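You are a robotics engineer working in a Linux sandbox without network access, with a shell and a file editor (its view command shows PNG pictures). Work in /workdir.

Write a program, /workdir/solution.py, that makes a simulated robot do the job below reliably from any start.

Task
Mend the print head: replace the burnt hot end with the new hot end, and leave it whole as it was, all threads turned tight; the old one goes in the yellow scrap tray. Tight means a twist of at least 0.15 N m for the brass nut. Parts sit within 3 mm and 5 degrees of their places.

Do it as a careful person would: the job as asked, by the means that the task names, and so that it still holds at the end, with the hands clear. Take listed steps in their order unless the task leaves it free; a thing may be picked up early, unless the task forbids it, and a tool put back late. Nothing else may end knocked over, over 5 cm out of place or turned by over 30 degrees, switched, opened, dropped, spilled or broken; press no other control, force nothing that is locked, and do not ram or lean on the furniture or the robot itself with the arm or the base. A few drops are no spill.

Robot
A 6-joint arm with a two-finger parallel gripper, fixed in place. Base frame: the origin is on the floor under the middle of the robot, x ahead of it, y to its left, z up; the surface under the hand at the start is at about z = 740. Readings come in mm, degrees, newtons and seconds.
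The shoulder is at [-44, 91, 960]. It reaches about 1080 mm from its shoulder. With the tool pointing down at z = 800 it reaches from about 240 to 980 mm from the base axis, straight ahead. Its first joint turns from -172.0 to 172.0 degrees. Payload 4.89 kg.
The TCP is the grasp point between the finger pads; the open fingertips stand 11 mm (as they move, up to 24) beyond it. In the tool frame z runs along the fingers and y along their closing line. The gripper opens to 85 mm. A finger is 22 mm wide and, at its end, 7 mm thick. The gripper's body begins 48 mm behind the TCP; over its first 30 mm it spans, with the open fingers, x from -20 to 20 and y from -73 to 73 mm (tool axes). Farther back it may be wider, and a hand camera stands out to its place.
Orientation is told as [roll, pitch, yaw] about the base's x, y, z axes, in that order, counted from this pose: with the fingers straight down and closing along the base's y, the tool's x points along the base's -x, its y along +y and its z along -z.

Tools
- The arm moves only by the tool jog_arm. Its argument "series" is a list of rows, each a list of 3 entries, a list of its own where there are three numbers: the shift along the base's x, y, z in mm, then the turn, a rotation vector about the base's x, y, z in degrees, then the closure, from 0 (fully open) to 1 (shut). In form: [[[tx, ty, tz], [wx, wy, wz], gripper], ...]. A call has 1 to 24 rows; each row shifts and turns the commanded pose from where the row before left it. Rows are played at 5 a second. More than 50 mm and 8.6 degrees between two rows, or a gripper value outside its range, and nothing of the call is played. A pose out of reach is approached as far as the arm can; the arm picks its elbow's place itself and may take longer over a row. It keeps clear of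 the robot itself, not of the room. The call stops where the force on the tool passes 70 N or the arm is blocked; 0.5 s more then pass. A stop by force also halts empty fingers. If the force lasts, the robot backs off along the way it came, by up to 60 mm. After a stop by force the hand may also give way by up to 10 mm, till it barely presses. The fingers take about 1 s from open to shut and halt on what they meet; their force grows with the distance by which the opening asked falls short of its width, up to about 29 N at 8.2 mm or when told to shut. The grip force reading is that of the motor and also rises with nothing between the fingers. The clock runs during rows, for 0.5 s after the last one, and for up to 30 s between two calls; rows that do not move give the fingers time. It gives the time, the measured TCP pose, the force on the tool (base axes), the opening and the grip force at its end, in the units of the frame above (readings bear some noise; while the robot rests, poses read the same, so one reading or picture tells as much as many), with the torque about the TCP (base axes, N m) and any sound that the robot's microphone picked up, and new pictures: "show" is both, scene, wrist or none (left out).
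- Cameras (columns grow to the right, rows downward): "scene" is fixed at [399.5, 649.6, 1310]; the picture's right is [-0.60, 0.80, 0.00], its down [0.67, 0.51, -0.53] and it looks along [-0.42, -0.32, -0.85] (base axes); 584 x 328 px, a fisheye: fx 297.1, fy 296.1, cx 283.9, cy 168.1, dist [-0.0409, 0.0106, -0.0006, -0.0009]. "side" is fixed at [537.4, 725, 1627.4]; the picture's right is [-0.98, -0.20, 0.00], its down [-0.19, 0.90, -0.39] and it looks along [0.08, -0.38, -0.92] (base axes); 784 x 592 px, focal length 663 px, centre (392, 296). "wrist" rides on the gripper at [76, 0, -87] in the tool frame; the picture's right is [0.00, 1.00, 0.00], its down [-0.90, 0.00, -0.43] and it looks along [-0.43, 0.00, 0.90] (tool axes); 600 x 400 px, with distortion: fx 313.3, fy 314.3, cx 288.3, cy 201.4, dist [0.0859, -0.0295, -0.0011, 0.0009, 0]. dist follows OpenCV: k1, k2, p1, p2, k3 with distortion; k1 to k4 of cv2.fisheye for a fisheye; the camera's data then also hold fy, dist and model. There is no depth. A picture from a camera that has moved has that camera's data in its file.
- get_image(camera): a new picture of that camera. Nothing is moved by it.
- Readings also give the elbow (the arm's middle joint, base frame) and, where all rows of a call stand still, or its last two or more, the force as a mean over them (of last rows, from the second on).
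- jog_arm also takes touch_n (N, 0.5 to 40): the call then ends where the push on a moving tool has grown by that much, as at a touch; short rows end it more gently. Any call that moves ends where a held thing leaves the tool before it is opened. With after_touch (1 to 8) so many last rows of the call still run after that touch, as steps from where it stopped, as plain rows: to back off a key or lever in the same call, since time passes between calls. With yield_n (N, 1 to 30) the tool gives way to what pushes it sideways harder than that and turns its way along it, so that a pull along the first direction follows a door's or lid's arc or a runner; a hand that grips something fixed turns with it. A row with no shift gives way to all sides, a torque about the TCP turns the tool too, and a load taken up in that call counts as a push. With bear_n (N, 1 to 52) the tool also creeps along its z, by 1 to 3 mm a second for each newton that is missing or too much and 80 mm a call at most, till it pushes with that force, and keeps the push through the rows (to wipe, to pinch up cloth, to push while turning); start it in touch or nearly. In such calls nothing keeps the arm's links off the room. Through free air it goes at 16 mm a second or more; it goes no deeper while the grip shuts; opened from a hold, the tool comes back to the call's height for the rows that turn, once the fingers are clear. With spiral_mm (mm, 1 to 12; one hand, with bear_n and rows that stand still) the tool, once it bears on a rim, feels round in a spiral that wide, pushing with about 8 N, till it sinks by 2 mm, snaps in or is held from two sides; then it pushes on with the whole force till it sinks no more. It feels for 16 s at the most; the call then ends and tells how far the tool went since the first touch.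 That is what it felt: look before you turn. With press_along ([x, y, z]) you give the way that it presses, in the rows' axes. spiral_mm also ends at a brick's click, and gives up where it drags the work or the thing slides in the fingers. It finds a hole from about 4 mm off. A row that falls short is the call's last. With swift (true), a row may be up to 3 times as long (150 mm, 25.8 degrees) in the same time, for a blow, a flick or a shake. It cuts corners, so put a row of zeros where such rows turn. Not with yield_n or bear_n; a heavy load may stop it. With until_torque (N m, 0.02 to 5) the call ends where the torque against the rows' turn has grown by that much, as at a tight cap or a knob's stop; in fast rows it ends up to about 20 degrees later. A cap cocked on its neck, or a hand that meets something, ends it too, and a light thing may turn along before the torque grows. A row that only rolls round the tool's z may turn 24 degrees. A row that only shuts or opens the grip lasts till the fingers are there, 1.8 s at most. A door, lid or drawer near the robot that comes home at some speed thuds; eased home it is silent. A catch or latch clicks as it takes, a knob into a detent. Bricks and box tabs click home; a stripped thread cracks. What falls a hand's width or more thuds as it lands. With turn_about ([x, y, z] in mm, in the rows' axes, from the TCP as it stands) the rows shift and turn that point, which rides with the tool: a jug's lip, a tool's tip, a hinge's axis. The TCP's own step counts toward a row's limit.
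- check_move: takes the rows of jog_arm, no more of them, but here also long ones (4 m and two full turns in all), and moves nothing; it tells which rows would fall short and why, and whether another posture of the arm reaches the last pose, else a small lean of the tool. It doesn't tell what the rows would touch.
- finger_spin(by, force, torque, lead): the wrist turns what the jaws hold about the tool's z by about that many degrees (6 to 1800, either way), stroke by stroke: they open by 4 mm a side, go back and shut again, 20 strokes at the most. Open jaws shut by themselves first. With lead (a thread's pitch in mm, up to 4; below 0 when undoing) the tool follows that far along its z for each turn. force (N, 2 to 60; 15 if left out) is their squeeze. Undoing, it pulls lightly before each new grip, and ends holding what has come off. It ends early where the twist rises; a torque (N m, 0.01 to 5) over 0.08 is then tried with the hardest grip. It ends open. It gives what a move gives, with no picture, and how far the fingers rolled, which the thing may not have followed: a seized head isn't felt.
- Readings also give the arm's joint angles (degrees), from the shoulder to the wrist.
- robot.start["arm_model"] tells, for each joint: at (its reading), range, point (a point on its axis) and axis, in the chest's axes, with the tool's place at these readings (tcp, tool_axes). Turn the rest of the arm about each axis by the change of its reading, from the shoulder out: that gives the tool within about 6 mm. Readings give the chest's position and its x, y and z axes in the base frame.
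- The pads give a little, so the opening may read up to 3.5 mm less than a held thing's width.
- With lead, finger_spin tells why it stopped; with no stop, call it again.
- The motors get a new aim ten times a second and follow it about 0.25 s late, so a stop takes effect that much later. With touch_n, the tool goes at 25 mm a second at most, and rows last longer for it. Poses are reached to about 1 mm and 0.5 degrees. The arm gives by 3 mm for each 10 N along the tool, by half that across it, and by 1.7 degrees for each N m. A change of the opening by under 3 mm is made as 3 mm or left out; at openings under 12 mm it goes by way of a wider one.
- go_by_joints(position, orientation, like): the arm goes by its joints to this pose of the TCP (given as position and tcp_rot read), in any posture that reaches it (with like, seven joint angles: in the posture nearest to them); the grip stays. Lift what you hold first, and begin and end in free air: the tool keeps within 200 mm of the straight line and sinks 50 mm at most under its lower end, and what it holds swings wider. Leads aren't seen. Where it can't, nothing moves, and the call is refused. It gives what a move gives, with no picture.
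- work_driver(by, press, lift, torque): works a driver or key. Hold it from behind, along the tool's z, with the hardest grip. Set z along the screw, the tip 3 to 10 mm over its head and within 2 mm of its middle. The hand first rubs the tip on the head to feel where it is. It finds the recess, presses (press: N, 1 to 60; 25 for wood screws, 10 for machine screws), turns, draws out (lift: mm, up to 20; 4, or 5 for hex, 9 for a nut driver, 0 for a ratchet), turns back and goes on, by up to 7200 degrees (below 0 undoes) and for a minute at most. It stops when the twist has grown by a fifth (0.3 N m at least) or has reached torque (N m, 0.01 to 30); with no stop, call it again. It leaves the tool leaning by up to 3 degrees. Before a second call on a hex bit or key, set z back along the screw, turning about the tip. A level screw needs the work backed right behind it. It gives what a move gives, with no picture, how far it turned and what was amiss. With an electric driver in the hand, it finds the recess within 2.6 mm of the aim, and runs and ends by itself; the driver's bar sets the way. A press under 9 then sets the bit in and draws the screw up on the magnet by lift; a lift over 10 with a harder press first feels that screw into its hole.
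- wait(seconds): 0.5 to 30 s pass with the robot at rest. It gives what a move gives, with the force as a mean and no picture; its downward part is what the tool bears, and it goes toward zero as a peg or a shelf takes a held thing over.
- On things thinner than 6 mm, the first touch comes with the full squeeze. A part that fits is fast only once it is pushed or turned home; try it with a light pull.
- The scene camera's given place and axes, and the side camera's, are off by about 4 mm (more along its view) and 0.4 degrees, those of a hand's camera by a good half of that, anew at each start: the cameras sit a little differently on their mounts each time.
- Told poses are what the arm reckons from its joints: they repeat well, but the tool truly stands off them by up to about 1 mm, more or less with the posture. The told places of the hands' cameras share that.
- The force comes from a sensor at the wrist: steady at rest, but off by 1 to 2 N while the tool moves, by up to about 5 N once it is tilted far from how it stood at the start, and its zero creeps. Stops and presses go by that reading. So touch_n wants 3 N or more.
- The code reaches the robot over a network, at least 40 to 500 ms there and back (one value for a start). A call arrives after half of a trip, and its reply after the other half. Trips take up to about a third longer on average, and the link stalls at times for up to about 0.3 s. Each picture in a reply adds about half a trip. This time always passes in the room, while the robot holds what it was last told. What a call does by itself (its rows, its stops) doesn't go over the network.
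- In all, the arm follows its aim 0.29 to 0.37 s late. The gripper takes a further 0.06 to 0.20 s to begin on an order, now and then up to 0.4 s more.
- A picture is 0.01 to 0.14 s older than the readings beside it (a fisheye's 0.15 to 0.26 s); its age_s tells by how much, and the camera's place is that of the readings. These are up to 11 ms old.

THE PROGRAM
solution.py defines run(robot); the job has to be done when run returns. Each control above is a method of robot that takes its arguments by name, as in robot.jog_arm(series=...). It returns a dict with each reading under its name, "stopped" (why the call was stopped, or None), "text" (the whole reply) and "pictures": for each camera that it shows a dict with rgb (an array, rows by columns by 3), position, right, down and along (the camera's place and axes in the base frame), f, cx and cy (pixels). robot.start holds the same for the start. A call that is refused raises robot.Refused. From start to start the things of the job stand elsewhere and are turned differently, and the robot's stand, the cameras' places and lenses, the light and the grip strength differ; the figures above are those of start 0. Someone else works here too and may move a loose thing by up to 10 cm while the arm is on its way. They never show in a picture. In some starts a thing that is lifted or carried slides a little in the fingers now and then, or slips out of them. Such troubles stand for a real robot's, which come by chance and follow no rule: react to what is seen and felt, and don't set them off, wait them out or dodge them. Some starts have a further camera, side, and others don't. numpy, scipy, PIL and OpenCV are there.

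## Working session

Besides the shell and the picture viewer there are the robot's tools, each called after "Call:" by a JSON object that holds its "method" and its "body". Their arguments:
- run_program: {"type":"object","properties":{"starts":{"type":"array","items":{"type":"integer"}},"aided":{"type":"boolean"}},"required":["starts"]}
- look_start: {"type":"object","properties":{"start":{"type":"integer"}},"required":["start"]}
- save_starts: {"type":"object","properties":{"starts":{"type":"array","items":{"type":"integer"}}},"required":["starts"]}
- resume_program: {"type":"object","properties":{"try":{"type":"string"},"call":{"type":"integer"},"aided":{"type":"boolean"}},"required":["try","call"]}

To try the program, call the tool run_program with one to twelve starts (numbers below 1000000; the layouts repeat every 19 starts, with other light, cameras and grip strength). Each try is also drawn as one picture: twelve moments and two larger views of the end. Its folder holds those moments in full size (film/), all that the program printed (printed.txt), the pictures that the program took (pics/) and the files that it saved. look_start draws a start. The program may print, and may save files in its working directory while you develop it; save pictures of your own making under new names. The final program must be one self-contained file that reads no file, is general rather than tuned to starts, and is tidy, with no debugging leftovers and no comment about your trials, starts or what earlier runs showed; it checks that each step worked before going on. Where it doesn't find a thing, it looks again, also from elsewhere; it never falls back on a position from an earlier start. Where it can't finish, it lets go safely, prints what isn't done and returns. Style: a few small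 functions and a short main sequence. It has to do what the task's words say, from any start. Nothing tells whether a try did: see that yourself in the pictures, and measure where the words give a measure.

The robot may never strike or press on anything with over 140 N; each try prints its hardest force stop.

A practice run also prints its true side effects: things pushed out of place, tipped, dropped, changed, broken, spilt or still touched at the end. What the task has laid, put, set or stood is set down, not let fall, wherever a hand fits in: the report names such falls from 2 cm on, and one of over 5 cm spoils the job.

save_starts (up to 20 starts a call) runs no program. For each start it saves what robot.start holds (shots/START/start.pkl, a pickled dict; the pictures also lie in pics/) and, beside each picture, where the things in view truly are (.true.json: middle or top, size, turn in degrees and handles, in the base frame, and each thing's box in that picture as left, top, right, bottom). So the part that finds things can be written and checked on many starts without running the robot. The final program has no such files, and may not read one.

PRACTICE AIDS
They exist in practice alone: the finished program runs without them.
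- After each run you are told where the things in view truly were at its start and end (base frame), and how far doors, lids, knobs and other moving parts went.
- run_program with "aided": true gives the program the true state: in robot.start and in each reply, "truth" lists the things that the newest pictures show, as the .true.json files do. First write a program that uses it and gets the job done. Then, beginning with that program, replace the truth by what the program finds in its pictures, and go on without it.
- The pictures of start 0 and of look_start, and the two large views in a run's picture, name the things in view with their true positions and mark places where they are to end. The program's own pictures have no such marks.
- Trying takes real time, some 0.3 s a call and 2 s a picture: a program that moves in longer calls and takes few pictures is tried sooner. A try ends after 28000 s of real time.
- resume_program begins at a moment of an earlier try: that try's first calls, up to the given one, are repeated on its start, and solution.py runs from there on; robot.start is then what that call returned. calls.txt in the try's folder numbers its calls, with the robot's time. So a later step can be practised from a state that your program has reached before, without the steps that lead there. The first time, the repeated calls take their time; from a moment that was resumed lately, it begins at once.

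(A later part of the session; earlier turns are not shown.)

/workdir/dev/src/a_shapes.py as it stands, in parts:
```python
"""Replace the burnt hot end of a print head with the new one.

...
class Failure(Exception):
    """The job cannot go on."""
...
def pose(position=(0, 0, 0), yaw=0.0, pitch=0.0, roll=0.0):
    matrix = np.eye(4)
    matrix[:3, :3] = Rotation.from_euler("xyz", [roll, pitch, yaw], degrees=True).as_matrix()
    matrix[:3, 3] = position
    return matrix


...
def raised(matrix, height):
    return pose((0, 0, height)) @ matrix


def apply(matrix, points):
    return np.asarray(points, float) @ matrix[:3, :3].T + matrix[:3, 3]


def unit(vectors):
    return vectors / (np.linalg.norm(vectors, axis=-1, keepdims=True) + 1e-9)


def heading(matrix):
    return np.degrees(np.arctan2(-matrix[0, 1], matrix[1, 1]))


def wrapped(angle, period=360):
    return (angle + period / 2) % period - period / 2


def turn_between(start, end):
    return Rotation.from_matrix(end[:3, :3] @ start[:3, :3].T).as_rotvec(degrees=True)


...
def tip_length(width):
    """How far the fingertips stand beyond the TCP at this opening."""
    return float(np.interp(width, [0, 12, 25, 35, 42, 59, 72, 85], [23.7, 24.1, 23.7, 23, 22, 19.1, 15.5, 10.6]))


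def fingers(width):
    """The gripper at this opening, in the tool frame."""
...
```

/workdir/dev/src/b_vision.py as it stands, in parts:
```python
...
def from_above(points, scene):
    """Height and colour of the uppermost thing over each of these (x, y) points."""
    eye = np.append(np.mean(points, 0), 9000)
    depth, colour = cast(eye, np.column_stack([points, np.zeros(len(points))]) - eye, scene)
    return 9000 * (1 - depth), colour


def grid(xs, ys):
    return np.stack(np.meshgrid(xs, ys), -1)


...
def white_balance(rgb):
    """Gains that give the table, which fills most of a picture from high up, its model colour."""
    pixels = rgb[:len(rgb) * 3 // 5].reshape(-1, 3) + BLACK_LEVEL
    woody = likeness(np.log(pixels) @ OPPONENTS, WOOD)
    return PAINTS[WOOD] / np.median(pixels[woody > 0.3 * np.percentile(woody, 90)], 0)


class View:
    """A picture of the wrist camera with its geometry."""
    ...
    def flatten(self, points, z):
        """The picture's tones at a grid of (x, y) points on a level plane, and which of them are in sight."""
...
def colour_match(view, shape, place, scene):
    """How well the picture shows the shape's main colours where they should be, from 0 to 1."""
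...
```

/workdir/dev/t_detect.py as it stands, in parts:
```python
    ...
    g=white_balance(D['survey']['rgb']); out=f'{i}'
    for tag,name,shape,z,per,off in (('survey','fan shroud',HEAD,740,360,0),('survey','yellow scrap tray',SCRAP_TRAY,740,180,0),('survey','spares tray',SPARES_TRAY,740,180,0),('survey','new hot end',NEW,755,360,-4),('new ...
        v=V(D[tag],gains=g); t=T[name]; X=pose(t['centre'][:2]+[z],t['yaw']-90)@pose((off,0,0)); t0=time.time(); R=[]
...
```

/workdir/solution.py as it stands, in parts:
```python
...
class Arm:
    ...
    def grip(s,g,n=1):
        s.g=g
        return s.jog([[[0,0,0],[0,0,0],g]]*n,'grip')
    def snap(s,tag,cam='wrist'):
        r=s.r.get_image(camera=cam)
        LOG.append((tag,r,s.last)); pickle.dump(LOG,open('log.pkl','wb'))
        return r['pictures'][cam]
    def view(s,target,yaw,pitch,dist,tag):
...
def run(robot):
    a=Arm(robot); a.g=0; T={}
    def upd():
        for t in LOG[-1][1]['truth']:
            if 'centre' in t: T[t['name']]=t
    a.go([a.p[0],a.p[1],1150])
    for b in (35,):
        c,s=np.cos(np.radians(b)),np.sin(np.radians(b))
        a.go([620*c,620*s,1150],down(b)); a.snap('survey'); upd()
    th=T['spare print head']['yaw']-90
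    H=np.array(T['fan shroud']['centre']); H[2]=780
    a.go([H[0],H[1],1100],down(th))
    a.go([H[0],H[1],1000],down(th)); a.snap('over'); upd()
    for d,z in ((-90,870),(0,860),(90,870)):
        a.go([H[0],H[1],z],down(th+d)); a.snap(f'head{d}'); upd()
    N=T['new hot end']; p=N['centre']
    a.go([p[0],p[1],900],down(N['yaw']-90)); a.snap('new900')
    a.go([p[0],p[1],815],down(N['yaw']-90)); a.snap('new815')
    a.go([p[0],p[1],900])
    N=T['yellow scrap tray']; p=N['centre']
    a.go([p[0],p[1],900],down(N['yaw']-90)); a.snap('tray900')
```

```bash
cd /workdir/dev/src; cat > c_arm.py <<'E'


# ---------------------------------------------------------------- moving

FULL_WIDTH = 85.0
WAIST = np.array([60.0, 0.0])   # the first joint's axis
WRIST_LIMIT = 168.0


def reach_at(z):
    """How far from the first joint the upright tool reaches at this height."""
    return np.hypot(100 + np.sqrt(815 ** 2 - (z - 718) ** 2), 130) - 6


def bearing(matrix):
    x, y = matrix[:2, 3] - WAIST
    return np.degrees(np.arctan2(y, x))


def within_reach(matrix):
    """The pose, drawn towards the robot if it lies too far out."""
    matrix, out = matrix.copy(), matrix[:2, 3] - WAIST
    matrix[:2, 3] = WAIST + unit(out) * min(np.linalg.norm(out), reach_at(matrix[2, 3]))
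    return matrix


def at_height(matrix, z):
    return raised(matrix, z - matrix[2, 3])


class Arm:
    """Straight moves of the tool and the fingers' opening."""

    def __init__(self, robot):
        self.robot, self.reading = robot, robot.start
        self.closure = float(np.clip(1 - self.width / FULL_WIDTH, 0, 1))

    @property
    def tool(self):
        roll, pitch, yaw = self.reading["tcp_rot"]
        return pose(self.reading["position"], yaw, pitch, roll) @ DOWN

    @property
    def width(self):
        return self.reading["width"]

    def jog(self, steps, **options):
        """Play (shift, turn) steps; tells whether all of them ran."""
        for first in range(0, len(steps), 24):
            rows = [[list(map(float, shift)), list(map(float, turn)), self.closure]
                    for shift, turn in steps[first:first + 24]]
            self.reading = self.robot.jog_arm(series=rows, **options)
            if self.reading["stopped"]:
                return False
        return True

    def wrist_angle(self, target):
        """The last joint's angle at the target, and the turn about the vertical that leads there."""
        unturned = self.reading["joint angles"][-1] + bearing(target) - bearing(self.tool)
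        angle = wrapped(unturned - heading(target) + heading(self.tool))
        return angle, unturned - angle

    def move(self, target, step=40.0, **options):
        start, yaw = self.tool, self.wrist_angle(target)[1]
        lean = turn_between(pose(yaw=yaw) @ start, target)
        shift = (target - start)[:3, 3]
        count = int(np.ceil(max(np.linalg.norm(shift) / step, (abs(yaw) + np.linalg.norm(lean)) / 8, 1)))
        turns = [Rotation.from_rotvec(lean * share, degrees=True) * Rotation.from_euler("z", yaw * share, degrees=True)
                 for share in np.linspace(0, 1, count + 1)]
        return self.jog([(shift / count, (end * begin.inv()).as_rotvec(degrees=True))
                         for begin, end in zip(turns, turns[1:])], **options)

    def settle(self, target):
        """Move to a pose nearby and take out what is left of the error."""
        for _ in range(4):
            if gap(self.tool, target) < 0.3 and np.linalg.norm(turn_between(self.tool, target)) < 0.3:
                break
            if not self.move(target, step=15):
                return False
        return gap(self.tool, target) < 2

    def travel(self, target, lowest, step=40.0):
        """Go up, across at no less than the lowest height, and down to the target."""
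        level = max(lowest, target[2, 3], self.tool[2, 3])
        for way_point in (at_height(self.tool, level), at_height(target, level), target):
            way_point = within_reach(way_point)
            far = gap(self.tool, way_point) > 2 or np.linalg.norm(turn_between(self.tool, way_point)) > 2
            if far and not self.move(way_point, step):
                return False
        return True

    def feel(self, target, step=3.0):
        """Move gently towards the target; tells how far short of it a touch ended the move."""
        self.move(target, step, touch_n=4)
        return self.tool[2, 3] - target[2, 3]

    def set_width(self, width):
        self.closure = float(np.clip(1 - width / FULL_WIDTH, 0, 1))
        self.jog([(np.zeros(3), np.zeros(3))] * 2)

    def spin(self, by, **options):
        """Turn the nut between the fingers; tells why that stopped, if it did."""
        self.reading = self.robot.finger_spin(by=by, force=20, lead=float(np.sign(by)), **options)
        self.closure = float(np.clip(1 - self.width / FULL_WIDTH, 0, 1))
        return self.reading["stopped"] or ""
E
cat > d_job.py <<'E'


# ---------------------------------------------------------------- the job

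TABLE_GUESS = 740.0
HEAD_TOP = 86.0
SURVEY_BEARINGS = (35, 60, 10, -15, 85, -40)
SURVEY_RADIUS, SURVEY_HEIGHT = 640.0, 410.0
TIGHT_TORQUE = 0.25
LEVEL = np.array([15, 15, 0.3, 0, 0, 10])   # how far a thing that lies flat may be off where it is expected
IN_HAND = np.array([3, 0.5, 3, 1, 5, 1])    # the same for a held part, in the tool's axes


@dataclass(eq=False)
class Thing:
    name: str
    shape: Shape
    period: int                  # the turn about the vertical after which it looks the same
    seat: np.ndarray = None      # its pose in the head's frame
    grip: np.ndarray = None      # the tool's pose in its frame
    width: float = 0.0           # its width between the fingers
    place: np.ndarray = None     # where it was last seen

    @property
    def foot(self):
        return self.shape.corners[:, 2].min()

    @property
    def top(self):
        return self.shape.corners[:, 2].max()


class Bench:
    """What is known about the things on the table, and the ways to look for them."""

    def __init__(self, robot):
        self.arm = Arm(robot)
        self.table, self.mount, self.gains = TABLE_GUESS, np.eye(4), None
        self.head = Thing("print head", HEAD, 360)
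        self.scrap = Thing("scrap tray", SCRAP_TRAY, 180)
        self.spares = Thing("spares tray", SPARES_TRAY, 180)
        self.nut = Thing("brass nut", NUT, 12, pose((0, 43.1, 72)), pose((0, 0, 27)) @ DOWN, 25)
        self.shroud = Thing("fan shroud", SHROUD, 180, pose((0, 0, 39)), pose((0, 0, 45), 90) @ DOWN, 42)
        self.old = Thing("burnt hot end", BURNT, 360, pose((0, 0, 47)), pose((0, 0, 22.6)) @ DOWN, 22)
        self.new = Thing("new hot end", NEW, 360, pose((0, 0, 47)), pose((0, 0, 22.6)) @ DOWN, 22)
        self.things = [self.head, self.scrap, self.spares, self.nut, self.shroud, self.old, self.new]
        self.mounted = [self.nut, self.shroud, self.old]
        self.held, self.in_hand = None, None
        self.overviews = []

    def scene(self, without=None):
        for part in self.mounted if self.head.place is not None else []:
            part.place = self.head.place @ part.seat
        if self.held:
            self.held.place = self.arm.tool @ self.in_hand
        return [(thing.shape, thing.place) for thing in self.things if thing.place is not None and thing is not without]

    def carry_height(self):
        """The TCP height at which the fingers and what they hold pass over the head."""
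        return self.table + HEAD_TOP + 5 + (-(self.held.foot) + self.held.grip[2, 3] if self.held else 25)

    def look(self):
        picture = self.arm.robot.get_image(camera="wrist")["pictures"]["wrist"]
        if self.gains is None:
            self.gains = white_balance(picture["rgb"])
        return View(picture, self.arm.tool, self.arm.width, self.mount, self.gains)

    def look_at(self, place, height, yaw):
        """A picture of a place from this height over the table."""
        target = pose((*place[:2, 3], self.table + height), yaw) @ pose((-0.3 * max(height - 130, 0), 0, 0)) @ DOWN
        self.arm.travel(target, self.carry_height())
        return self.look()

    def judge(self, thing, view, guess, spread=LEVEL):
        """The thing's pose near the guess, and how well the picture bears it out."""
        scene = self.scene(thing)
        place, support, _ = fit([view], thing.shape, guess, scene, spread)
        return place, support * colour_match(view, thing.shape, place, scene)

    def ground(self, point):
        """The height of what a part would lie on at this point."""
        bases = [(thing.shape, thing.place) for thing in (self.head, self.scrap, self.spares) if thing.place is not None]
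        return max(from_above(np.array([point]), bases)[0][0], self.table)

    def detect(self, thing, view):
        """Search a whole picture for the thing; tells whether it is there."""
        best = 0.0
        for score, guess in candidates(view, thing.shape, pose((0, 0, self.table - thing.foot)), thing.period):
            if thing.grip is not None:
                guess = raised(guess, self.ground(guess[:2, 3]) - self.table)
            place, quality = self.judge(thing, view, guess)
            if score > 0.25 and quality > 0.1 and score * quality > best:
                best, found = score * quality, place
        if best:
            if thing.place is not None and thing.period < 360:
                found = found @ pose(yaw=thing.period * round((heading(thing.place) - heading(found)) / thing.period))
            thing.place = found
        return best > 0

    def track(self, thing, view):
        """Refresh the pose of a thing that should be where it was; tells whether it is."""
        place, quality = self.judge(thing, view, thing.place)
        if quality > 0.15 and gap(place, thing.place) < 8:
            thing.place = place
            return True
        return False

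    def survey(self, wanted):
        """Look over the table from high up until the wanted things are found."""
        for angle in SURVEY_BEARINGS:
            station = pose(yaw=angle) @ pose((SURVEY_RADIUS, 0, self.table + SURVEY_HEIGHT)) @ DOWN
            self.arm.travel(station, station[2, 3])
            self.overviews.append(self.look())
            wanted = [thing for thing in wanted if not self.detect(thing, self.overviews[-1])]
            if not wanted:
                return
        raise Failure(f"the {wanted[0].name} was not found")

    def find(self, thing):
        """Look for a thing where it was last seen, then from other sides, then everywhere."""
        for height, turn in ((170, 0), (260, 0), (220, 90), (220, -90)):
            if self.detect(thing, self.look_at(thing.place, height, bearing(thing.place) + turn)):
                return
        self.survey([thing])

    def free_spot(self):
        """A bare, roomy spot on the table near the head."""
        cell = 5.0
        points = grid(*[np.arange(-90, 91) * cell] * 2) + self.head.place[:2, 3]
        free = np.zeros(points.shape[:2], bool)
        for view in self.overviews:
            tones, seen = view.flatten(points, self.table)
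            free |= seen & (np.abs(tones - TONES[WOOD]) < (0.45, 0.09, 0.16)).all(-1)
        free = cv2.morphologyEx(np.uint8(free), cv2.MORPH_CLOSE, np.ones((3, 3))) > 0
        free &= ~np.isfinite(from_above(points.reshape(-1, 2), self.scene(self.held))[0]).reshape(free.shape)
        free &= np.linalg.norm(points - WAIST, axis=-1) < reach_at(self.table + 150) + 50
        room = cell * cv2.distanceTransform(np.pad(np.uint8(free), 1), cv2.DIST_L2, 5)[1:-1, 1:-1]
        merit = np.minimum(room, 105) - 0.2 * np.linalg.norm(points - self.head.place[:2, 3], axis=-1)
        best = np.unravel_index(np.where(room > 65, merit, -np.inf).argmax(), room.shape)
        if room[best] <= 65:
            raise Failure("there is no free spot on the table")
        return pose((*points[best], self.table))


def feel_table(bench):
    """Measure the table's height with the fingertips."""
    arm, spot = bench.arm, bench.free_spot()
    tips_down = spot @ pose((0, 0, tip_length(25)), bearing(spot)) @ DOWN
    arm.travel(raised(tips_down, 30), bench.carry_height())
    arm.set_width(25)
    if arm.feel(raised(tips_down, -20), step=1.5) < 2:
        raise Failure("the table was not felt")
    bench.table = arm.tool[2, 3] - tip_length(25)
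    for thing in (bench.head, bench.scrap, bench.spares):
        thing.place = at_height(thing.place, bench.table)
    arm.move(raised(tips_down, 30))
    arm.set_width(FULL_WIDTH)


def calibrate(bench):
    """Find the camera's true place on the hand from three views of the head."""
    head = bench.head
    for _ in range(3):
        views = [bench.look_at(head.place, 125, heading(head.place) + turn) for turn in (-90, 0, 90)]
        place, support, mount = fit(views, HEAD, head.place, bench.scene(head),
                                    [*LEVEL[:2], 0, *LEVEL[3:], 3, 3, 5, 0.3, 0.3, 0.3], (24, 12, 6, 3, 3))
        if support > 0.55:
            head.place, bench.mount = place, bench.mount @ mount
            return
        bench.find(head)
    raise Failure("the print head could not be measured")


def grip_pose(bench, part):
    """The tool's pose for gripping a part where it is."""
    if part is bench.nut:
        yaw = heading(bench.head.place) + 90 if part in bench.mounted else bearing(part.place)
        return pose(part.place[:3, 3], yaw) @ part.grip
    options = [part.place @ pose(yaw=turn) @ part.grip for turn in (0, 180)]
    return next(option for option in options if abs(bench.arm.wrist_angle(option)[0]) < WRIST_LIMIT)


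def reach_around(bench, part):
    """Bring the open fingers round a part, making sure on the way that it is still where it was."""
    arm = bench.arm
    watched = bench.head if part in bench.mounted else part
    for _ in range(6):
        bench.scene()
        arm.travel(raised(grip_pose(bench, part), 40), bench.carry_height())
        arm.set_width(part.width + 14)
        if bench.track(watched, bench.look()):
            bench.scene()
            target = grip_pose(bench, part)
            if arm.settle(raised(target, 40)) and arm.feel(target) < 1.5 and bench.track(watched, bench.look()):
                bench.scene()
                if gap(grip_pose(bench, part), target) < 2.5:
                    arm.settle(grip_pose(bench, part))
                    return
        arm.move(at_height(arm.tool, max(arm.tool[2, 3], bench.carry_height())))
        arm.set_width(FULL_WIDTH)
        bench.find(watched)
    raise Failure(f"the fingers could not get round the {part.name}")


def take_hold(bench, part):
    """Close the fingers on a part and lift it; tells whether it came along."""
    arm = bench.arm
    arm.set_width(0)
    bench.held, bench.in_hand = part, inverse(arm.tool) @ part.place
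    if part in bench.mounted:
        bench.mounted.remove(part)
    if holding(bench):
        arm.move(raised(arm.tool, 20), step=4)
        arm.move(at_height(arm.tool, bench.carry_height()), step=15)
    return holding(bench)


def holding(bench):
    """Whether the part is still between the fingers; if it is not, they open."""
    if bench.held and abs(bench.arm.width - bench.held.width) > 3.5:
        let_go(bench)
    return bench.held is not None


def let_go(bench):
    arm = bench.arm
    bench.scene()
    arm.set_width(bench.held.width + 14)
    bench.held = None
    arm.move(at_height(arm.tool, max(arm.tool[2, 3], bench.carry_height())), step=15)


def check_hold(bench, view):
    """Measure how the held part sits in the fingers."""
    part = bench.held
    turn = np.abs(bench.in_hand[:3, :3].T)
    place, quality = bench.judge(part, view, view.tool @ bench.in_hand, np.append(turn @ IN_HAND[:3], turn @ IN_HAND[3:]))
    if quality > 0.1:
        bench.in_hand = inverse(view.tool) @ place
    return quality > 0.1


def tool_for(bench, goal):
    """The tool's pose that brings the held part to the goal."""
    if bench.held is bench.nut:
        tool = pose(yaw=heading(goal) + 90) @ DOWN
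        return pose(goal[:3, 3] - apply(tool, bench.in_hand[:3, 3])) @ tool
    return goal @ inverse(bench.in_hand)


def set_down(bench, goal):
    """Carry the held part over a place, lower it till it rests and let go; tells whether that worked."""
    arm = bench.arm
    arm.travel(raised(tool_for(bench, goal), 25), bench.carry_height(), step=25)
    if not holding(bench):
        return False
    check_hold(bench, bench.look())
    arm.feel(raised(tool_for(bench, goal), -4), step=1.5)
    if not holding(bench):
        return False
    let_go(bench)
    return True


def park(bench):
    part, spot = bench.held, bench.free_spot()
    return set_down(bench, spot @ pose((0, 0, -part.foot), bearing(spot) - 90 * (part is bench.nut)))


def insert(bench, seat, lead_in):
    """Carry the held part to the head and lower it into place; tells whether it went all the way in."""
    arm = bench.arm
    arm.travel(at_height(tool_for(bench, bench.head.place @ seat), bench.carry_height()), bench.carry_height(), step=25)
    for _ in range(8):
        if not holding(bench):
            return False
        view = bench.look()
        check_hold(bench, view)
        if not bench.track(bench.head, view):
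            arm.move(at_height(arm.tool, bench.carry_height()))
            bench.find(bench.head)
            return insert(bench, seat, lead_in)
        target = tool_for(bench, bench.head.place @ seat)
        if gap(arm.tool, raised(target, lead_in)) < 0.7:
            if arm.feel(raised(target, -1.5), step=1.2) < 3 and holding(bench):
                return True
        arm.settle(raised(target, lead_in))
    raise Failure(f"the {bench.held.name} would not go in")


def unscrew_nut(bench):
    arm, nut = bench.arm, bench.nut
    reach_around(bench, nut)
    for _ in range(8):
        if "come off" in arm.spin(-720):
            bench.scene()
            nut.place = at_height(nut.place, arm.tool[2, 3] - nut.grip[2, 3])
            bench.mounted.remove(nut)
            return take_hold(bench, nut)
        arm.settle(at_height(grip_pose(bench, nut), arm.tool[2, 3]))
    raise Failure("the nut did not come off")


def tighten_nut(bench):
    arm, nut = bench.arm, bench.nut
    bench.held = None
    bench.mounted.append(nut)
    bench.scene()
    for _ in range(8):
        if "twist" in arm.spin(720, torque=TIGHT_TORQUE):
            arm.move(at_height(arm.tool, bench.carry_height()), step=15)
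            return
        arm.settle(at_height(grip_pose(bench, nut), arm.tool[2, 3]))
    raise Failure("the nut did not get tight")


def pick(bench, part):
    for _ in range(4):
        reach_around(bench, part)
        if take_hold(bench, part):
            return
        bench.find(part)
    raise Failure(f"the {part.name} could not be picked up")


def scrap_old(bench):
    for _ in range(4):
        pick(bench, bench.old)
        bench.arm.travel(at_height(tool_for(bench, bench.scrap.place), bench.carry_height()), bench.carry_height(), step=25)
        if holding(bench):
            if not bench.track(bench.scrap, bench.look()):
                bench.find(bench.scrap)
            if holding(bench) and set_down(bench, raised(bench.scrap.place, 4 - bench.old.foot)):
                return
    raise Failure("the burnt hot end is not in the scrap tray")


def refit(bench, part, seat, lead_in):
    for _ in range(4):
        pick(bench, part)
        if insert(bench, seat, lead_in):
            return
    raise Failure(f"the {part.name} is not in its place")


def run(robot):
    bench = Bench(robot)
    try:
        bench.survey([bench.head, bench.scrap, bench.spares, bench.new])
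        bench.overviews.append(bench.look_at(bench.head.place, 300, bearing(bench.head.place)))
        feel_table(bench)
        calibrate(bench)
        if unscrew_nut(bench):
            park(bench)
        pick(bench, bench.shroud)
        park(bench)
        scrap_old(bench)
        for part, lead_in in ((bench.new, 16), (bench.shroud, 18)):
            refit(bench, part, part.seat, lead_in)
            let_go(bench)
            bench.mounted.append(part)
            bench.look()
        refit(bench, bench.nut, raised(bench.nut.seat, 6), 7)
        tighten_nut(bench)
        bench.look_at(bench.head.place, 160, heading(bench.head.place))
    except Failure as trouble:
        print("Not finished:", trouble)
E
cat > z_dev.py <<'E'


# ================= development logging
import pickle as _pk, time as _tm, sys as _sys
_L = {'views': [], 'txt': [], 'truth': {}, 'n': 0, 'ev': []}
def _say(*a):
    _L['txt'].append(' '.join(str(x) for x in a))
def _f(m): return f"({m[0,3]:.1f},{m[1,3]:.1f},{m[2,3]:.1f}|{heading(m):.1f} t{np.degrees(np.arccos(min(1,abs(m[2,2])))):.1f})"
class _Spy:
    def __init__(s, r): s.r = r; s.start = r.start; s.Refused = r.Refused; s.last = r.start
    def __getattr__(s, name):
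        def call(**kw):
            r = getattr(s.r, name)(**kw); _L['n'] += 1
            st = []; f = _sys._getframe(1)
            while f and f.f_code.co_name != 'run':
                if not f.f_code.co_name.startswith(('_', '<')) and f.f_code.co_name not in ('jog',): st.append(f.f_code.co_name)
                f = f.f_back
            tag = '.'.join(st[::-1])
            for t in r.get('truth') or []:
                if 'centre' in t and name == 'get_image':
                    o = _L['truth'].get(t['name'])
                    if o and t['name'] in ('spare print head', 'yellow scrap tray', 'spares tray', 'leaflet') and np.linalg.norm(np.subtract(o['centre'], t['centre'])) > 2.5:
                        _say('   MOVED', t['name'], o['centre'], o['yaw'], '->', t['centre'], t['yaw']); _L['ev'].append('moved ' + t['name'])
                    _L['truth'][t['name']] = t
            if name == 'get_image':
                p = {k: v for k, v in r['pictures']['wrist'].items() if k != 'rgb'}
                _L['views'].append(dict(p, n=_L['n'], tag=tag, last={k: v for k, v in s.last.items() if k not in ('pictures', 'truth')}, truth=r.get('truth'), est={t.name: None if t.place is None else t.place.copy() for t in _B[0].things}, mount=_B[0].mount.copy(), gains=_B[0].gains, held=_B[0].held and _B[0].held.name, table=_B[0].table))
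                _say(_L['n'], tag, 'PIC')
            elif 'position' in r:
                s.last = r
                _say(_L['n'], tag, f"t{r['time']:.0f}", r['position'], r['tcp_rot'], 'F', r['contact_force'], 'w', r['width'], ('STOP ' + r['stopped'][:70]) if r['stopped'] else '', ('rolled %s T %s' % (r.get('fingers rolled'), r['torque'])) if name == 'finger_spin' else '')
                if r['stopped'] and 'left the tool' in r['stopped']: _L['ev'].append(f"slip@{_L['n']}:{tag.split('.')[0]}")
            return r
        return call
_B = []
_init, _judge, _cand, _run = Bench.__init__, Bench.judge, candidates, run
def _i(self, robot): _init(self, robot); _B.append(self)
Bench.__init__ = _i
_TN = {'print head': ('spare print head', 12), 'scrap tray': ('yellow scrap tray', 0)}
def _j(self, thing, view, guess, *a, **k):
    out = _judge(self, thing, view, guess, *a, **k); place, q = out[:2]
    n, off = _TN.get(thing.name, (thing.name, -4 if 'hot end' in thing.name else 0)); t = _L['truth'].get(n); e = ''
    if t:
        X = pose(t['centre'], t['yaw'] - 90) @ pose((off, 0, 0))
        e = f"true ({X[0,3]:.1f},{X[1,3]:.1f},z{t['foot_top_z']}|{t['yaw']-90:.0f} t{t['tilt']}) err {gap(X, place, 2):.1f}"
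    _say('      judge', thing.name, 'HELD' if thing is self.held else '', _f(place), f"q {q:.2f} moved {gap(place, guess):.1f}", e)
    return out
Bench.judge = _j
def candidates(*a, **k):
    for s, g in _cand(*a, **k):
        _say(f'     cand {s:.2f}', _f(g)); yield s, g
def run(robot):
    t0 = _tm.process_time(); spy = _Spy(robot)
    try: _run(spy)
    finally:
        open('dev.txt', 'w').write('\n'.join(_L['txt']) + '\n'); _pk.dump(_L['views'], open('views.pkl', 'wb'))
        print(f"t {spy.last['time']:.0f} cpu {_tm.process_time()-t0:.0f} pics {len(_L['views'])}", _L['ev'])
E
cat > ../build.sh <<'E'
#!/bin/bash
cd /workdir/dev/src; cat a_*.py b_*.py c_*.py d_*.py e_*.py 2>/dev/null > /workdir/solution.py
[ "$1" = final ] || cat z_dev.py >> /workdir/solution.py
python3 -c "import ast;ast.parse(open('/workdir/solution.py').read())" && wc -l /workdir/solution.py
E
chmod +x ../build.sh; ../build.sh; df -h /workdir | tail -1
```

```text
905 /workdir/solution.py
/dev/vda        252G  1.8G   80G   3% /
```

Call:
{"method": "run_program", "body": {"starts": [0], "aided": true}}

```text
start 0: the program ran to its end; ended at 638 s after 201 calls; force stops 0; side effects: none; picture: runs/008_start0/film.png
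truly, at the start (base frame, mm): spare print head middle [563.0, 331.0, 780.0], turned 109.0 degrees; new hot end middle [740.0, 220.0, 755.0], turned 137.0 degrees; fan shroud middle [575.0, 334.0, 795.0], turned 109.0 degrees; brass nut middle [561.0, 375.0, 819.0], turned 109.0 degrees; burnt hot end middle [578.0, 336.0, 787.0], turned 109.0 degrees; yellow scrap tray top [472.0, 534.0, 744.0], turned 130.0 degrees; yellow scrap tray middle [472.0, 534.0, 752.0], turned 130.0 degrees; yellow t-shirt middle [266.0, 693.0, 771.0], its own corners (two of the hem, then the upper outer ends) [[223.0, 689.0, 742.0], [272.0, 723.0, 741.0], [305.0, 777.0, 741.0], [259.0, 634.0, 741.0]], the middle of its top edge [317.0, 722.0, 762.0], 20% lying open; leaflet middle [398.0, 182.0, 873.0], turned 136.0 degrees
truly, at the end (base frame, mm): spare print head middle [563.0, 331.0, 780.0], turned 109.0 degrees; new hot end middle [579.0, 336.0, 787.0], turned 108.0 degrees; fan shroud middle [574.0, 335.0, 795.0], turned 109.0 degrees; brass nut middle [561.0, 375.0, 819.0], turned -86.0 degrees; burnt hot end middle [476.0, 537.0, 755.0], turned 130.0 degrees; yellow scrap tray top [472.0, 534.0, 744.0], turned 130.0 degrees; leaflet middle [398.0, 182.0, 873.0], turned 136.0 degrees; spares tray middle [746.0, 226.0, 746.0], turned 137.0 degrees; yellow scrap tray middle [472.0, 534.0, 752.0], turned 130.0 degrees
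t 638 cpu 8 pics 31 []
```

View /workdir/runs/008_start0/film.png

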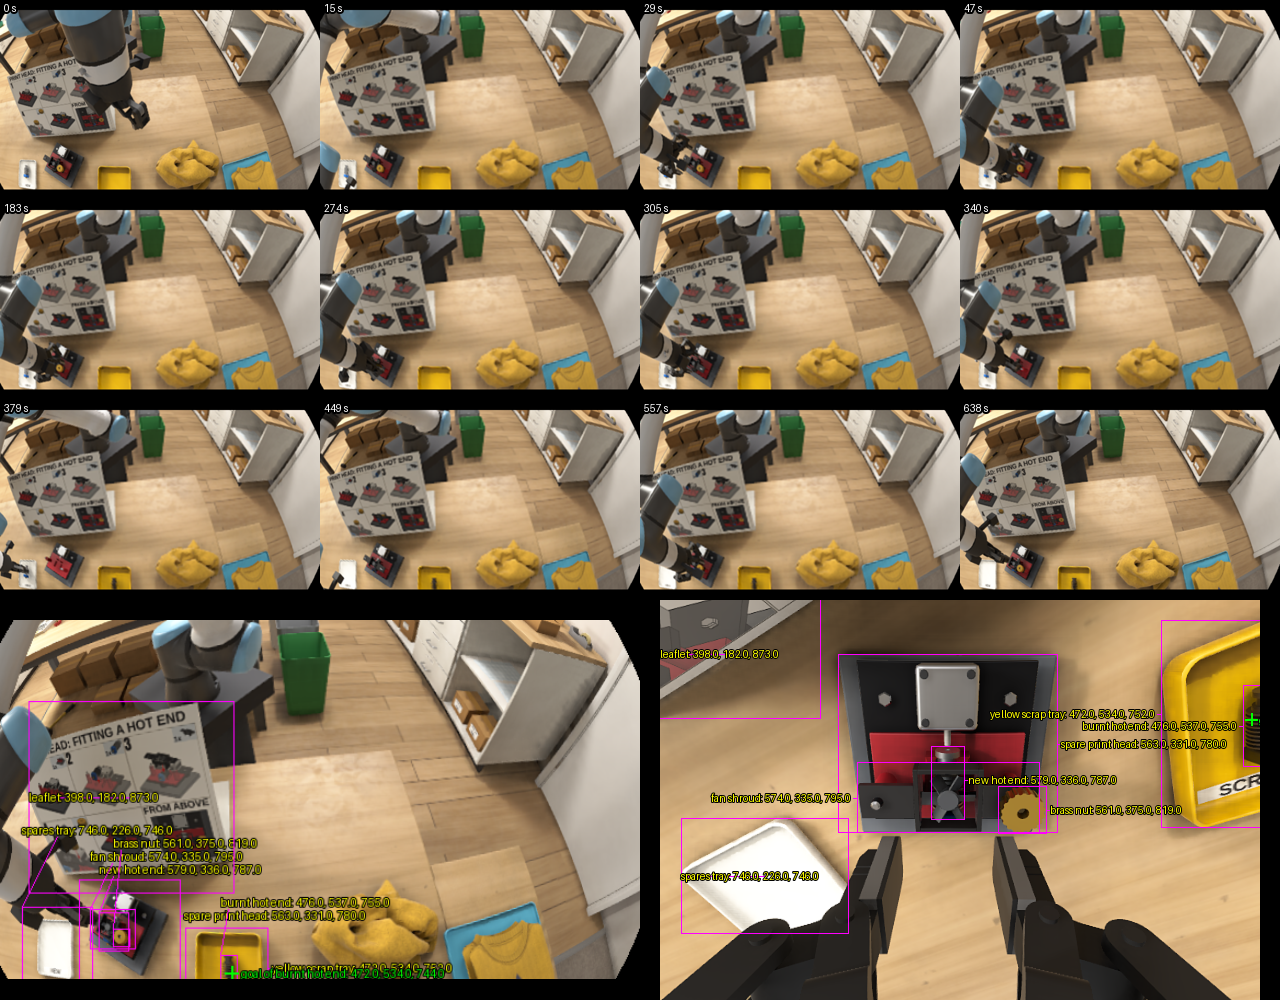

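```bash
cd /workdir/runs/008_start0; grep -v "travel.move\|set_width\|cand" dev.txt | cut -c1-190 | awk 'NR>18' | sed 's/reach_around/ra/; s/the force on the tool changed by as much as was asked/TOUCH/' | head -150; du -sh .; ls pics | head -8
```

```text
19 calibrate.look_at.look PIC
23 unscrew_nut.ra.look PIC
      judge print head  (575.7,334.1,740.1|18.4 t0.0) q 0.57 moved 0.2 true (574.3,334.9,z[740.0, 821.0]|19 t0) err 1.6
24 unscrew_nut.ra.settle.move t41 [562.7, 375.1, 878.8] [-0.1, 0.1, 108.5] F [0.3, 0.1, -0.2] w 39.0  
25 unscrew_nut.ra.settle.move t42 [561.9, 374.3, 878.7] [-0.1, 0.1, 108.0] F [0.0, -0.3, 0.4] w 39.0  
26 unscrew_nut.ra.settle.move t43 [562.3, 375.4, 879.4] [0.1, -0.4, 108.4] F [0.1, 0.2, 0.3] w 39.0  
27 unscrew_nut.ra.settle.move t44 [562.2, 375.4, 879.5] [-0.1, 0.1, 108.5] F [0.0, -0.1, -0.4] w 39.0  
28 unscrew_nut.ra.feel.move t47 [561.8, 375.0, 838.7] [-0.1, 0.1, 108.5] F [-0.1, 0.4, 0.2] w 39.0  
29 unscrew_nut.ra.look PIC
      judge print head  (575.6,334.1,740.3|18.4 t0.0) q 0.55 moved 0.3 true (574.3,334.9,z[740.0, 821.0]|19 t0) err 1.4
30 unscrew_nut.ra.settle.move t48 [562.1, 375.0, 839.6] [0.4, 0.3, 108.0] F [-0.2, 0.2, -0.4] w 39.0  
31 unscrew_nut.ra.settle.move t49 [561.9, 374.8, 839.4] [0.0, 0.1, 108.4] F [0.1, -0.1, 0.0] w 39.0  
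32 unscrew_nut.spin t114 [560.8, 375.3, 840.7] [0.6, -0.6, 108.2] F [-0.1, -0.1, 0.3] w 38.1  rolled -720.0 T [0.0, -0.02, 0.01]
33 unscrew_nut.settle.move t115 [562.3, 374.9, 840.7] [0.0, -0.3, 108.2] F [-0.3, -0.1, -0.1] w 38.1  
34 unscrew_nut.settle.move t116 [562.3, 375.0, 840.8] [-0.2, 0.2, 108.2] F [-0.1, -0.1, 0.3] w 38.1  
35 unscrew_nut.settle.move t117 [562.4, 375.1, 840.9] [0.3, 0.4, 108.7] F [-0.3, 0.5, 0.0] w 38.1  
36 unscrew_nut.settle.move t118 [561.3, 374.5, 840.5] [0.0, -0.3, 108.2] F [-0.2, 0.4, 0.1] w 38.1  
37 unscrew_nut.spin t183 [560.9, 375.0, 841.8] [0.5, -0.7, 107.8] F [0.3, 0.3, 0.1] w 38.1  rolled -720.0 T [-0.05, 0.04, 0.01]
38 unscrew_nut.settle.move t184 [562.2, 374.8, 841.8] [-0.2, -0.1, 108.3] F [-0.2, 0.1, -0.2] w 38.1  
39 unscrew_nut.settle.move t185 [562.5, 375.0, 842.1] [0.2, 0.0, 108.4] F [-0.4, -0.3, -0.5] w 38.1  
40 unscrew_nut.settle.move t186 [561.1, 375.3, 841.8] [0.2, 0.0, 108.4] F [-0.3, -0.2, -0.3] w 38.1  
41 unscrew_nut.settle.move t187 [561.9, 374.7, 841.7] [-0.2, -0.1, 108.3] F [-0.3, -0.1, -0.3] w 38.1  
42 unscrew_nut.spin t251 [560.8, 374.9, 843.2] [-0.6, -0.4, 108.0] F [0.0, -0.2, -0.3] w 37.8  rolled -720.0 T [0.04, 0.01, 0.03]
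43 unscrew_nut.settle.move t252 [562.0, 374.6, 843.1] [-0.2, -0.3, 108.5] F [-0.2, -0.5, -0.1] w 37.8  
44 unscrew_nut.settle.move t252 [561.9, 375.5, 843.3] [0.1, 0.4, 108.5] F [0.2, 0.0, -0.3] w 37.8  
45 unscrew_nut.settle.move t254 [562.0, 375.5, 843.3] [0.3, -0.1, 108.0] F [0.0, -0.1, 0.0] w 37.8  
46 unscrew_nut.settle.move t254 [562.3, 374.4, 843.1] [-0.1, -0.3, 108.5] F [-0.5, -0.2, 0.1] w 37.8  
47 unscrew_nut.spin t274 [560.1, 375.3, 848.8] [-0.1, 0.0, 178.6] F [-0.5, 0.0, -0.8] w 25.0 STOP it has come off its thread and is still held rolled -250.0 T [-0.01, -0.08, -0.01]
49 unscrew_nut.take_hold.move t277 [560.1, 375.4, 868.4] [-0.1, 0.0, 178.6] F [-0.1, 0.7, -0.7] w 25.0  
50 unscrew_nut.take_hold.move t278 [560.3, 375.5, 858.3] [-0.1, 0.0, 178.6] F [-0.2, 0.0, 0.2] w 25.0  
53 park.set_down.look PIC
      judge brass nut HELD (727.6,410.0,767.0|-128.7 t0.7) q 0.57 moved 3.3 true (727.0,410.0,z[767.0, 781.0]|-241 t0) err 0.7
54 park.set_down.feel.move t288 [724.8, 410.1, 764.7] [-0.4, -0.1, 31.5] F [0.4, 0.2, 0.3] w 25.0 STOP stopped in row 21: the force on the tool changed by as much as was ask 
56 park.set_down.let_go.move t292 [724.8, 410.1, 856.1] [-0.4, -0.1, 31.5] F [-0.2, 0.3, -0.2] w 38.7  
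60 pick.ra.look PIC
      judge print head  (575.4,334.6,740.0|18.4 t0.0) q 0.53 moved 0.6 true (574.3,334.9,z[740.0, 821.0]|19 t0) err 1.1
61 pick.ra.settle.move t299 [575.4, 334.1, 863.6] [0.1, -0.2, 108.3] F [0.3, 0.3, 0.2] w 57.0  
62 pick.ra.settle.move t300 [574.7, 334.7, 863.7] [0.1, -0.2, 108.3] F [-0.3, 0.0, 0.2] w 57.0  
63 pick.ra.settle.move t300 [576.2, 334.8, 864.5] [-0.1, 0.3, 108.8] F [-0.2, 0.4, -0.2] w 57.0  
64 pick.ra.settle.move t301 [575.4, 334.0, 863.8] [0.1, -0.2, 108.3] F [0.0, 0.6, 0.2] w 57.0  
65 pick.ra.feel.move t305 [575.4, 334.1, 824.9] [-0.1, 0.3, 108.3] F [-0.5, -0.1, 0.4] w 57.0  
66 pick.ra.look PIC
      judge print head  (575.4,334.8,740.2|18.4 t0.0) q 0.44 moved 0.3 true (574.3,334.9,z[740.0, 821.0]|19 t0) err 1.0
67 pick.ra.settle.move t306 [575.3, 335.6, 823.8] [0.1, -0.2, 108.3] F [-0.3, -0.5, 0.1] w 57.0  
68 pick.ra.settle.move t307 [575.4, 334.2, 824.6] [0.1, -0.2, 108.3] F [0.2, 0.1, 0.3] w 57.0  
69 pick.ra.settle.move t308 [575.4, 334.4, 824.5] [-0.1, 0.3, 108.3] F [0.2, 0.1, 0.2] w 57.0  
70 pick.ra.settle.move t309 [574.7, 335.4, 823.8] [-0.1, 0.3, 108.3] F [-0.4, -0.1, -0.2] w 57.0  
72 pick.take_hold.move t313 [575.2, 335.1, 843.8] [0.1, -0.1, 108.3] F [-0.6, -0.1, -0.9] w 41.9  
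73 pick.take_hold.move t314 [575.2, 335.4, 876.1] [0.1, -0.1, 108.3] F [0.1, -0.5, -0.9] w 41.9  
76 park.set_down.look PIC
      judge fan shroud HELD (661.3,514.3,765.0|40.7 t0.3) q 0.44 moved 0.8 true (661.0,515.0,z[765.0, 798.0]|41 t0) err 0.7
77 park.set_down.feel.move t323 [660.0, 515.6, 784.8] [0.1, -0.1, 130.8] F [-0.1, -0.3, 0.6] w 41.9 STOP stopped in row 20: the force on the tool changed by as much as was ask 
79 park.set_down.let_go.move t326 [659.6, 514.9, 855.5] [0.1, -0.1, 130.3] F [-0.1, 0.6, -0.2] w 56.0  
83 scrap_old.pick.ra.look PIC
      judge print head  (575.7,334.7,740.5|18.4 t0.0) q 0.56 moved 0.5 true (574.3,334.9,z[740.0, 821.0]|19 t0) err 1.4
84 scrap_old.pick.ra.settle.move t334 [576.3, 334.9, 850.3] [0.0, 0.2, 18.1] F [-0.1, -0.3, 0.4] w 35.8  
85 scrap_old.pick.ra.settle.move t335 [575.8, 334.5, 849.2] [0.2, -0.2, 18.6] F [-0.6, -0.2, 0.3] w 35.8  
86 scrap_old.pick.ra.settle.move t336 [576.2, 334.5, 850.3] [0.0, 0.2, 18.1] F [-0.1, 0.2, -0.2] w 35.8  
87 scrap_old.pick.ra.settle.move t337 [575.3, 335.4, 850.1] [0.2, -0.2, 18.6] F [-0.1, 0.2, 0.0] w 35.8  
88 scrap_old.pick.ra.feel.move t340 [575.4, 333.6, 809.9] [0.0, 0.2, 18.6] F [0.2, -0.4, 0.5] w 35.8  
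89 scrap_old.pick.ra.look PIC
      judge print head  (575.6,334.4,740.6|18.4 t0.0) q 0.55 moved 0.3 true (574.3,334.9,z[740.0, 821.0]|19 t0) err 1.4
90 scrap_old.pick.ra.settle.move t341 [575.5, 334.7, 809.9] [0.0, 0.2, 18.1] F [0.2, 0.3, 0.2] w 35.8  
91 scrap_old.pick.ra.settle.move t342 [575.5, 334.7, 810.8] [-0.2, -0.2, 18.5] F [0.1, 0.3, -0.1] w 35.8  
92 scrap_old.pick.ra.settle.move t343 [576.0, 334.1, 809.7] [-0.2, -0.2, 18.6] F [-0.4, 0.3, -0.2] w 35.8  
93 scrap_old.pick.ra.settle.move t344 [574.7, 334.0, 810.6] [0.3, 0.0, 18.1] F [0.3, -0.2, -0.5] w 35.8  
95 scrap_old.pick.take_hold.move t348 [574.7, 334.5, 830.1] [0.3, 0.0, 18.1] F [0.4, -0.1, -0.9] w 21.1  
96 scrap_old.pick.take_hold.move t349 [574.9, 334.5, 865.4] [0.3, 0.0, 18.1] F [0.4, -0.2, -1.0] w 21.1  
98 scrap_old.look PIC
      judge scrap tray  (471.5,533.2,739.7|40.2 t0.0) q 0.44 moved 2.2 true (472.0,534.0,z[740.0, 765.0]|40 t0) err 0.9
100 scrap_old.set_down.look PIC
      judge burnt hot end HELD (469.2,529.6,784.8|39.7 t2.8) q 0.29 moved 6.3 true (470.9,531.4,z[768.0, 791.0]|40 t0) err 2.5
101 scrap_old.set_down.feel.move t358 [472.8, 534.1, 778.7] [0.1, -2.2, 40.3] F [0.2, 0.0, 0.9] w 21.1 STOP stopped in row 20: the force on the tool changed by as much as was ask 
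103 scrap_old.set_down.let_go.move t361 [473.0, 534.1, 856.2] [0.1, -2.3, 40.3] F [0.1, -0.1, -0.8] w 36.5  
107 refit.pick.ra.look PIC
      judge new hot end  (738.4,217.1,755.3|46.7 t0.0) q 0.46 moved 1.5 true (737.3,217.1,z[744.0, 766.0]|47 t0) err 1.2
108 refit.pick.ra.settle.move t367 [738.2, 217.6, 818.1] [-0.2, 0.1, 46.6] F [0.3, 0.0, -0.2] w 35.8  
109 refit.pick.ra.settle.move t368 [739.1, 216.8, 818.3] [0.4, 0.0, 46.6] F [0.0, -0.2, -0.1] w 35.8  
110 refit.pick.ra.settle.move t369 [737.3, 217.0, 817.2] [-0.2, -0.4, 47.1] F [0.1, -0.3, -0.4] w 35.8  
111 refit.pick.ra.settle.move t370 [737.9, 217.7, 818.3] [-0.2, 0.1, 46.6] F [-0.1, -0.1, -0.2] w 35.8  
112 refit.pick.ra.feel.move t374 [738.9, 217.3, 777.3] [0.3, 0.0, 46.6] F [-0.2, -0.2, 0.1] w 35.8  
113 refit.pick.ra.look PIC
      judge new hot end  (737.7,218.0,755.3|43.6 t0.0) q 0.35 moved 1.1 true (737.3,217.1,z[744.0, 766.0]|47 t0) err 1.0
114 refit.pick.ra.settle.move t375 [737.4, 217.8, 778.3] [0.0, 0.0, 43.6] F [0.2, 0.0, 0.1] w 36.5  
115 refit.pick.ra.settle.move t376 [737.5, 217.7, 778.2] [0.0, 0.0, 43.5] F [-0.2, -0.4, 0.0] w 36.5  
116 refit.pick.ra.settle.move t376 [738.2, 218.4, 777.1] [0.0, 0.1, 43.5] F [0.2, -0.4, 0.2] w 35.8  
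117 refit.pick.ra.settle.move t378 [738.0, 218.2, 778.0] [0.0, 0.0, 43.5] F [-0.1, -0.6, 0.1] w 35.8  
119 refit.pick.take_hold.move t381 [737.5, 218.0, 798.1] [0.0, 0.0, 43.5] F [0.3, -0.2, -1.2] w 21.8  
120 refit.pick.take_hold.move t382 [737.2, 218.0, 864.8] [0.0, 0.1, 43.5] F [0.1, 0.3, -0.7] w 21.8  
122 refit.insert.look PIC
      judge new hot end HELD (575.8,334.1,843.5|18.1 t0.6) q 0.27 moved 1.0 true (575.2,333.8,z[831.0, 853.0]|18 t0) err 0.7
      judge print head  (575.7,334.5,740.4|18.4 t0.0) q 0.58 moved 0.2 true (574.3,334.9,z[740.0, 821.0]|19 t0) err 1.4
123 refit.insert.settle.move t386 [575.7, 334.2, 825.4] [-0.3, 0.5, 18.5] F [-0.1, 0.4, -0.3] w 21.8  
124 refit.insert.settle.move t387 [575.9, 335.6, 824.2] [-0.3, 0.5, 19.0] F [-0.1, 0.2, -0.7] w 21.8  
125 refit.insert.settle.move t388 [576.5, 335.1, 825.0] [-0.1, 0.0, 19.0] F [-0.4, -0.2, -0.7] w 21.8  
126 refit.insert.settle.move t389 [575.3, 335.0, 825.4] [-0.3, 0.4, 18.6] F [0.4, 0.4, -0.5] w 21.8  
127 refit.insert.look PIC
      judge new hot end HELD (575.4,334.6,803.6|18.2 t0.2) q 0.22 moved 0.3 true (574.2,334.8,z[791.0, 814.0]|18 t1) err 1.2
      judge print head  (575.8,334.6,740.4|18.4 t0.0) q 0.57 moved 0.1 true (574.3,334.9,z[740.0, 821.0]|19 t0) err 1.4
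128 refit.insert.feel.move t393 [575.6, 334.9, 810.4] [-0.2, 0.3, 18.7] F [0.3, -0.1, -0.1] w 21.8 STOP stopped in row 15: the force on the tool changed by as much as was ask 
130 let_go.move t396 [575.3, 334.6, 855.8] [-0.2, 0.3, 18.7] F [0.0, 0.0, -0.8] w 36.5  
131 look PIC
135 refit.pick.ra.look PIC
      judge fan shroud  (661.6,514.7,739.8|40.5 t0.3) q 0.52 moved 0.2 true (661.0,515.0,z[740.0, 773.0]|41 t0) err 0.7
136 refit.pick.ra.settle.move t404 [661.1, 514.7, 824.8] [-0.3, 0.1, 130.7] F [0.1, -0.1, 0.3] w 56.3  
137 refit.pick.ra.feel.move t407 [661.7, 515.3, 784.5] [-0.3, 0.1, 130.7] F [0.2, 0.1, 0.2] w 56.3  
138 refit.pick.ra.look PIC
      judge fan shroud  (661.5,514.5,740.1|40.5 t0.3) q 0.50 moved 0.3 true (661.0,515.0,z[740.0, 773.0]|41 t0) err 0.8
139 refit.pick.ra.settle.move t408 [660.7, 514.5, 784.4] [0.2, 0.5, 130.2] F [-0.3, 0.0, 0.1] w 56.3  
140 refit.pick.ra.settle.move t409 [661.5, 514.0, 785.4] [-0.3, 0.6, 130.7] F [-0.1, -0.2, 0.0] w 56.3  
141 refit.pick.ra.settle.move t410 [661.0, 514.8, 785.5] [-0.3, 0.1, 130.7] F [-0.2, -0.4, -0.7] w 56.3  
142 refit.pick.ra.settle.move t411 [661.7, 515.4, 784.6] [0.2, 0.0, 130.2] F [-0.2, 0.0, -0.1] w 56.3  
144 refit.pick.take_hold.move t415 [662.0, 514.8, 804.8] [0.2, 0.0, 130.2] F [-0.2, -0.2, -0.8] w 41.9  
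145 refit.pick.take_hold.move t416 [661.8, 514.9, 875.7] [0.2, 0.0, 130.2] F [-0.1, -0.1, -0.4] w 41.9  
147 refit.insert.look PIC
      judge fan shroud HELD (576.3,334.2,832.3|18.1 t0.9) q 0.49 moved 1.7 true (576.0,335.0,z[831.0, 865.0]|18 t0) err 0.9
      judge print head  (575.7,334.5,740.2|18.4 t0.0) q 0.53 moved 0.3 true (574.3,334.9,z[740.0, 821.0]|19 t0) err 1.4
148 refit.insert.settle.move t420 [575.7, 334.6, 841.3] [-0.5, -0.4, 108.3] F [-0.1, 0.0, -0.2] w 41.9  
149 refit.insert.settle.move t421 [574.1, 334.9, 841.0] [-0.5, -0.4, 108.8] F [0.5, -0.2, 0.1] w 41.9  
150 refit.insert.look PIC
      judge fan shroud HELD (575.3,335.0,797.4|18.7 t0.2) q 0.48 moved 0.5 true (574.0,335.0,z[796.0, 830.0]|19 t1) err 1.3
      judge print head  (575.5,334.9,740.3|18.5 t0.0) q 0.48 moved 0.4 true (574.3,334.9,z[740.0, 821.0]|19 t0) err 1.1
151 refit.insert.feel.move t426 [573.7, 334.7, 823.8] [-0.6, 0.0, 108.8] F [0.3, -0.1, 0.6] w 41.9 STOP stopped in row 17: the force on the tool changed by as much as was ask 
153 let_go.move t429 [573.4, 335.0, 855.5] [-0.6, 0.0, 108.8] F [-0.3, -0.2, -0.5] w 56.0  
154 look PIC
158 refit.pick.ra.look PIC
      judge brass nut  (725.2,409.2,740.2|-127.2 t0.7) q 0.75 moved 0.5 true (724.0,409.0,z[740.0, 754.0]|-241 t0) err 1.3
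159 refit.pick.ra.settle.move t435 [725.2, 408.8, 807.3] [-0.2, 0.1, 31.5] F [0.1, 0.1, -0.3] w 38.7  
160 refit.pick.ra.settle.move t436 [724.8, 409.6, 807.4] [0.2, 0.1, 31.9] F [0.2, -0.4, -0.4] w 38.7  
161 refit.pick.ra.settle.move t437 [725.2, 408.9, 807.3] [0.1, 0.1, 31.8] F [0.1, 0.1, -0.5] w 38.7  
162 refit.pick.ra.settle.move t438 [725.5, 409.3, 807.2] [-0.3, -0.4, 31.4] F [-0.2, -0.3, -0.4] w 38.7  
163 refit.pick.ra.feel.move t442 [725.4, 409.5, 766.4] [0.0, 0.0, 31.3] F [-0.2, 0.2, -0.1] w 38.7  
164 refit.pick.ra.look PIC
      judge brass nut  (725.4,409.5,740.2|-119.6 t0.7) q 0.60 moved 0.3 true (724.0,409.0,z[740.0, 754.0]|-241 t0) err 1.5
165 refit.pick.ra.settle.move t443 [725.5, 409.7, 767.3] [-0.1, 0.5, 31.8] F [-0.1, 0.4, -0.4] w 38.7  
166 refit.pick.ra.settle.move t444 [725.2, 409.5, 767.2] [0.0, 0.0, 31.8] F [0.5, 0.6, -0.2] w 38.7  
168 refit.pick.take_hold.move t447 [725.5, 409.3, 786.7] [0.5, 0.0, 31.8] F [-0.1, 0.1, -0.6] w 25.0  
169 refit.pick.take_hold.move t449 [725.4, 409.4, 858.1] [0.5, 0.0, 31.8] F [-0.3, -0.1, -0.8] w 25.0  
171 refit.insert.look PIC
      judge brass nut HELD (563.3,374.1,830.7|-43.4 t2.0) q 0.43 moved 1.8 true (562.0,374.0,z[830.0, 845.0]|-165 t1) err 1.3
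      judge print head  (575.6,334.1,740.1|18.4 t0.0) q 0.57 moved 0.8 true (574.3,334.9,z[740.0, 821.0]|19 t0) err 1.4
172 refit.insert.settle.move t453 [559.9, 376.1, 852.9] [0.1, 0.3, 108.6] F [0.4, -0.1, -0.2] w 25.0  
173 refit.insert.settle.move t454 [560.4, 376.9, 852.8] [-0.2, -0.3, 108.6] F [-0.2, 0.2, -0.6] w 25.0  
174 refit.insert.settle.move t455 [561.2, 375.9, 852.4] [0.1, 0.3, 108.1] F [0.2, -0.3, -0.3] w 25.0  
175 refit.insert.settle.move t456 [560.3, 376.3, 853.5] [0.2, -0.2, 108.6] F [0.0, -0.1, 0.0] w 25.0  
176 refit.insert.look PIC
      judge brass nut HELD (561.5,375.1,826.1|-43.0 t2.9) q 0.39 moved 0.2 true (561.0,375.0,z[826.0, 840.0]|-164 t0) err 0.5
      judge print head  (575.5,334.1,740.2|18.4 t0.0) q 0.57 moved 0.1 true (574.3,334.9,z[740.0, 821.0]|19 t0) err 1.4
177 refit.insert.settle.move t457 [560.1, 376.1, 852.0] [-0.2, 0.1, 108.2] F [-0.1, -0.1, -0.2] w 25.0  
178 refit.insert.settle.move t458 [560.7, 376.5, 852.8] [-0.1, 0.0, 108.3] F [-0.1, 0.0, -0.1] w 25.0  
16M	.
000_scene.json
000_scene.png
000_side.json
000_side.png
000_wrist.json
000_wrist.png
003_wrist.json
003_wrist.png
```

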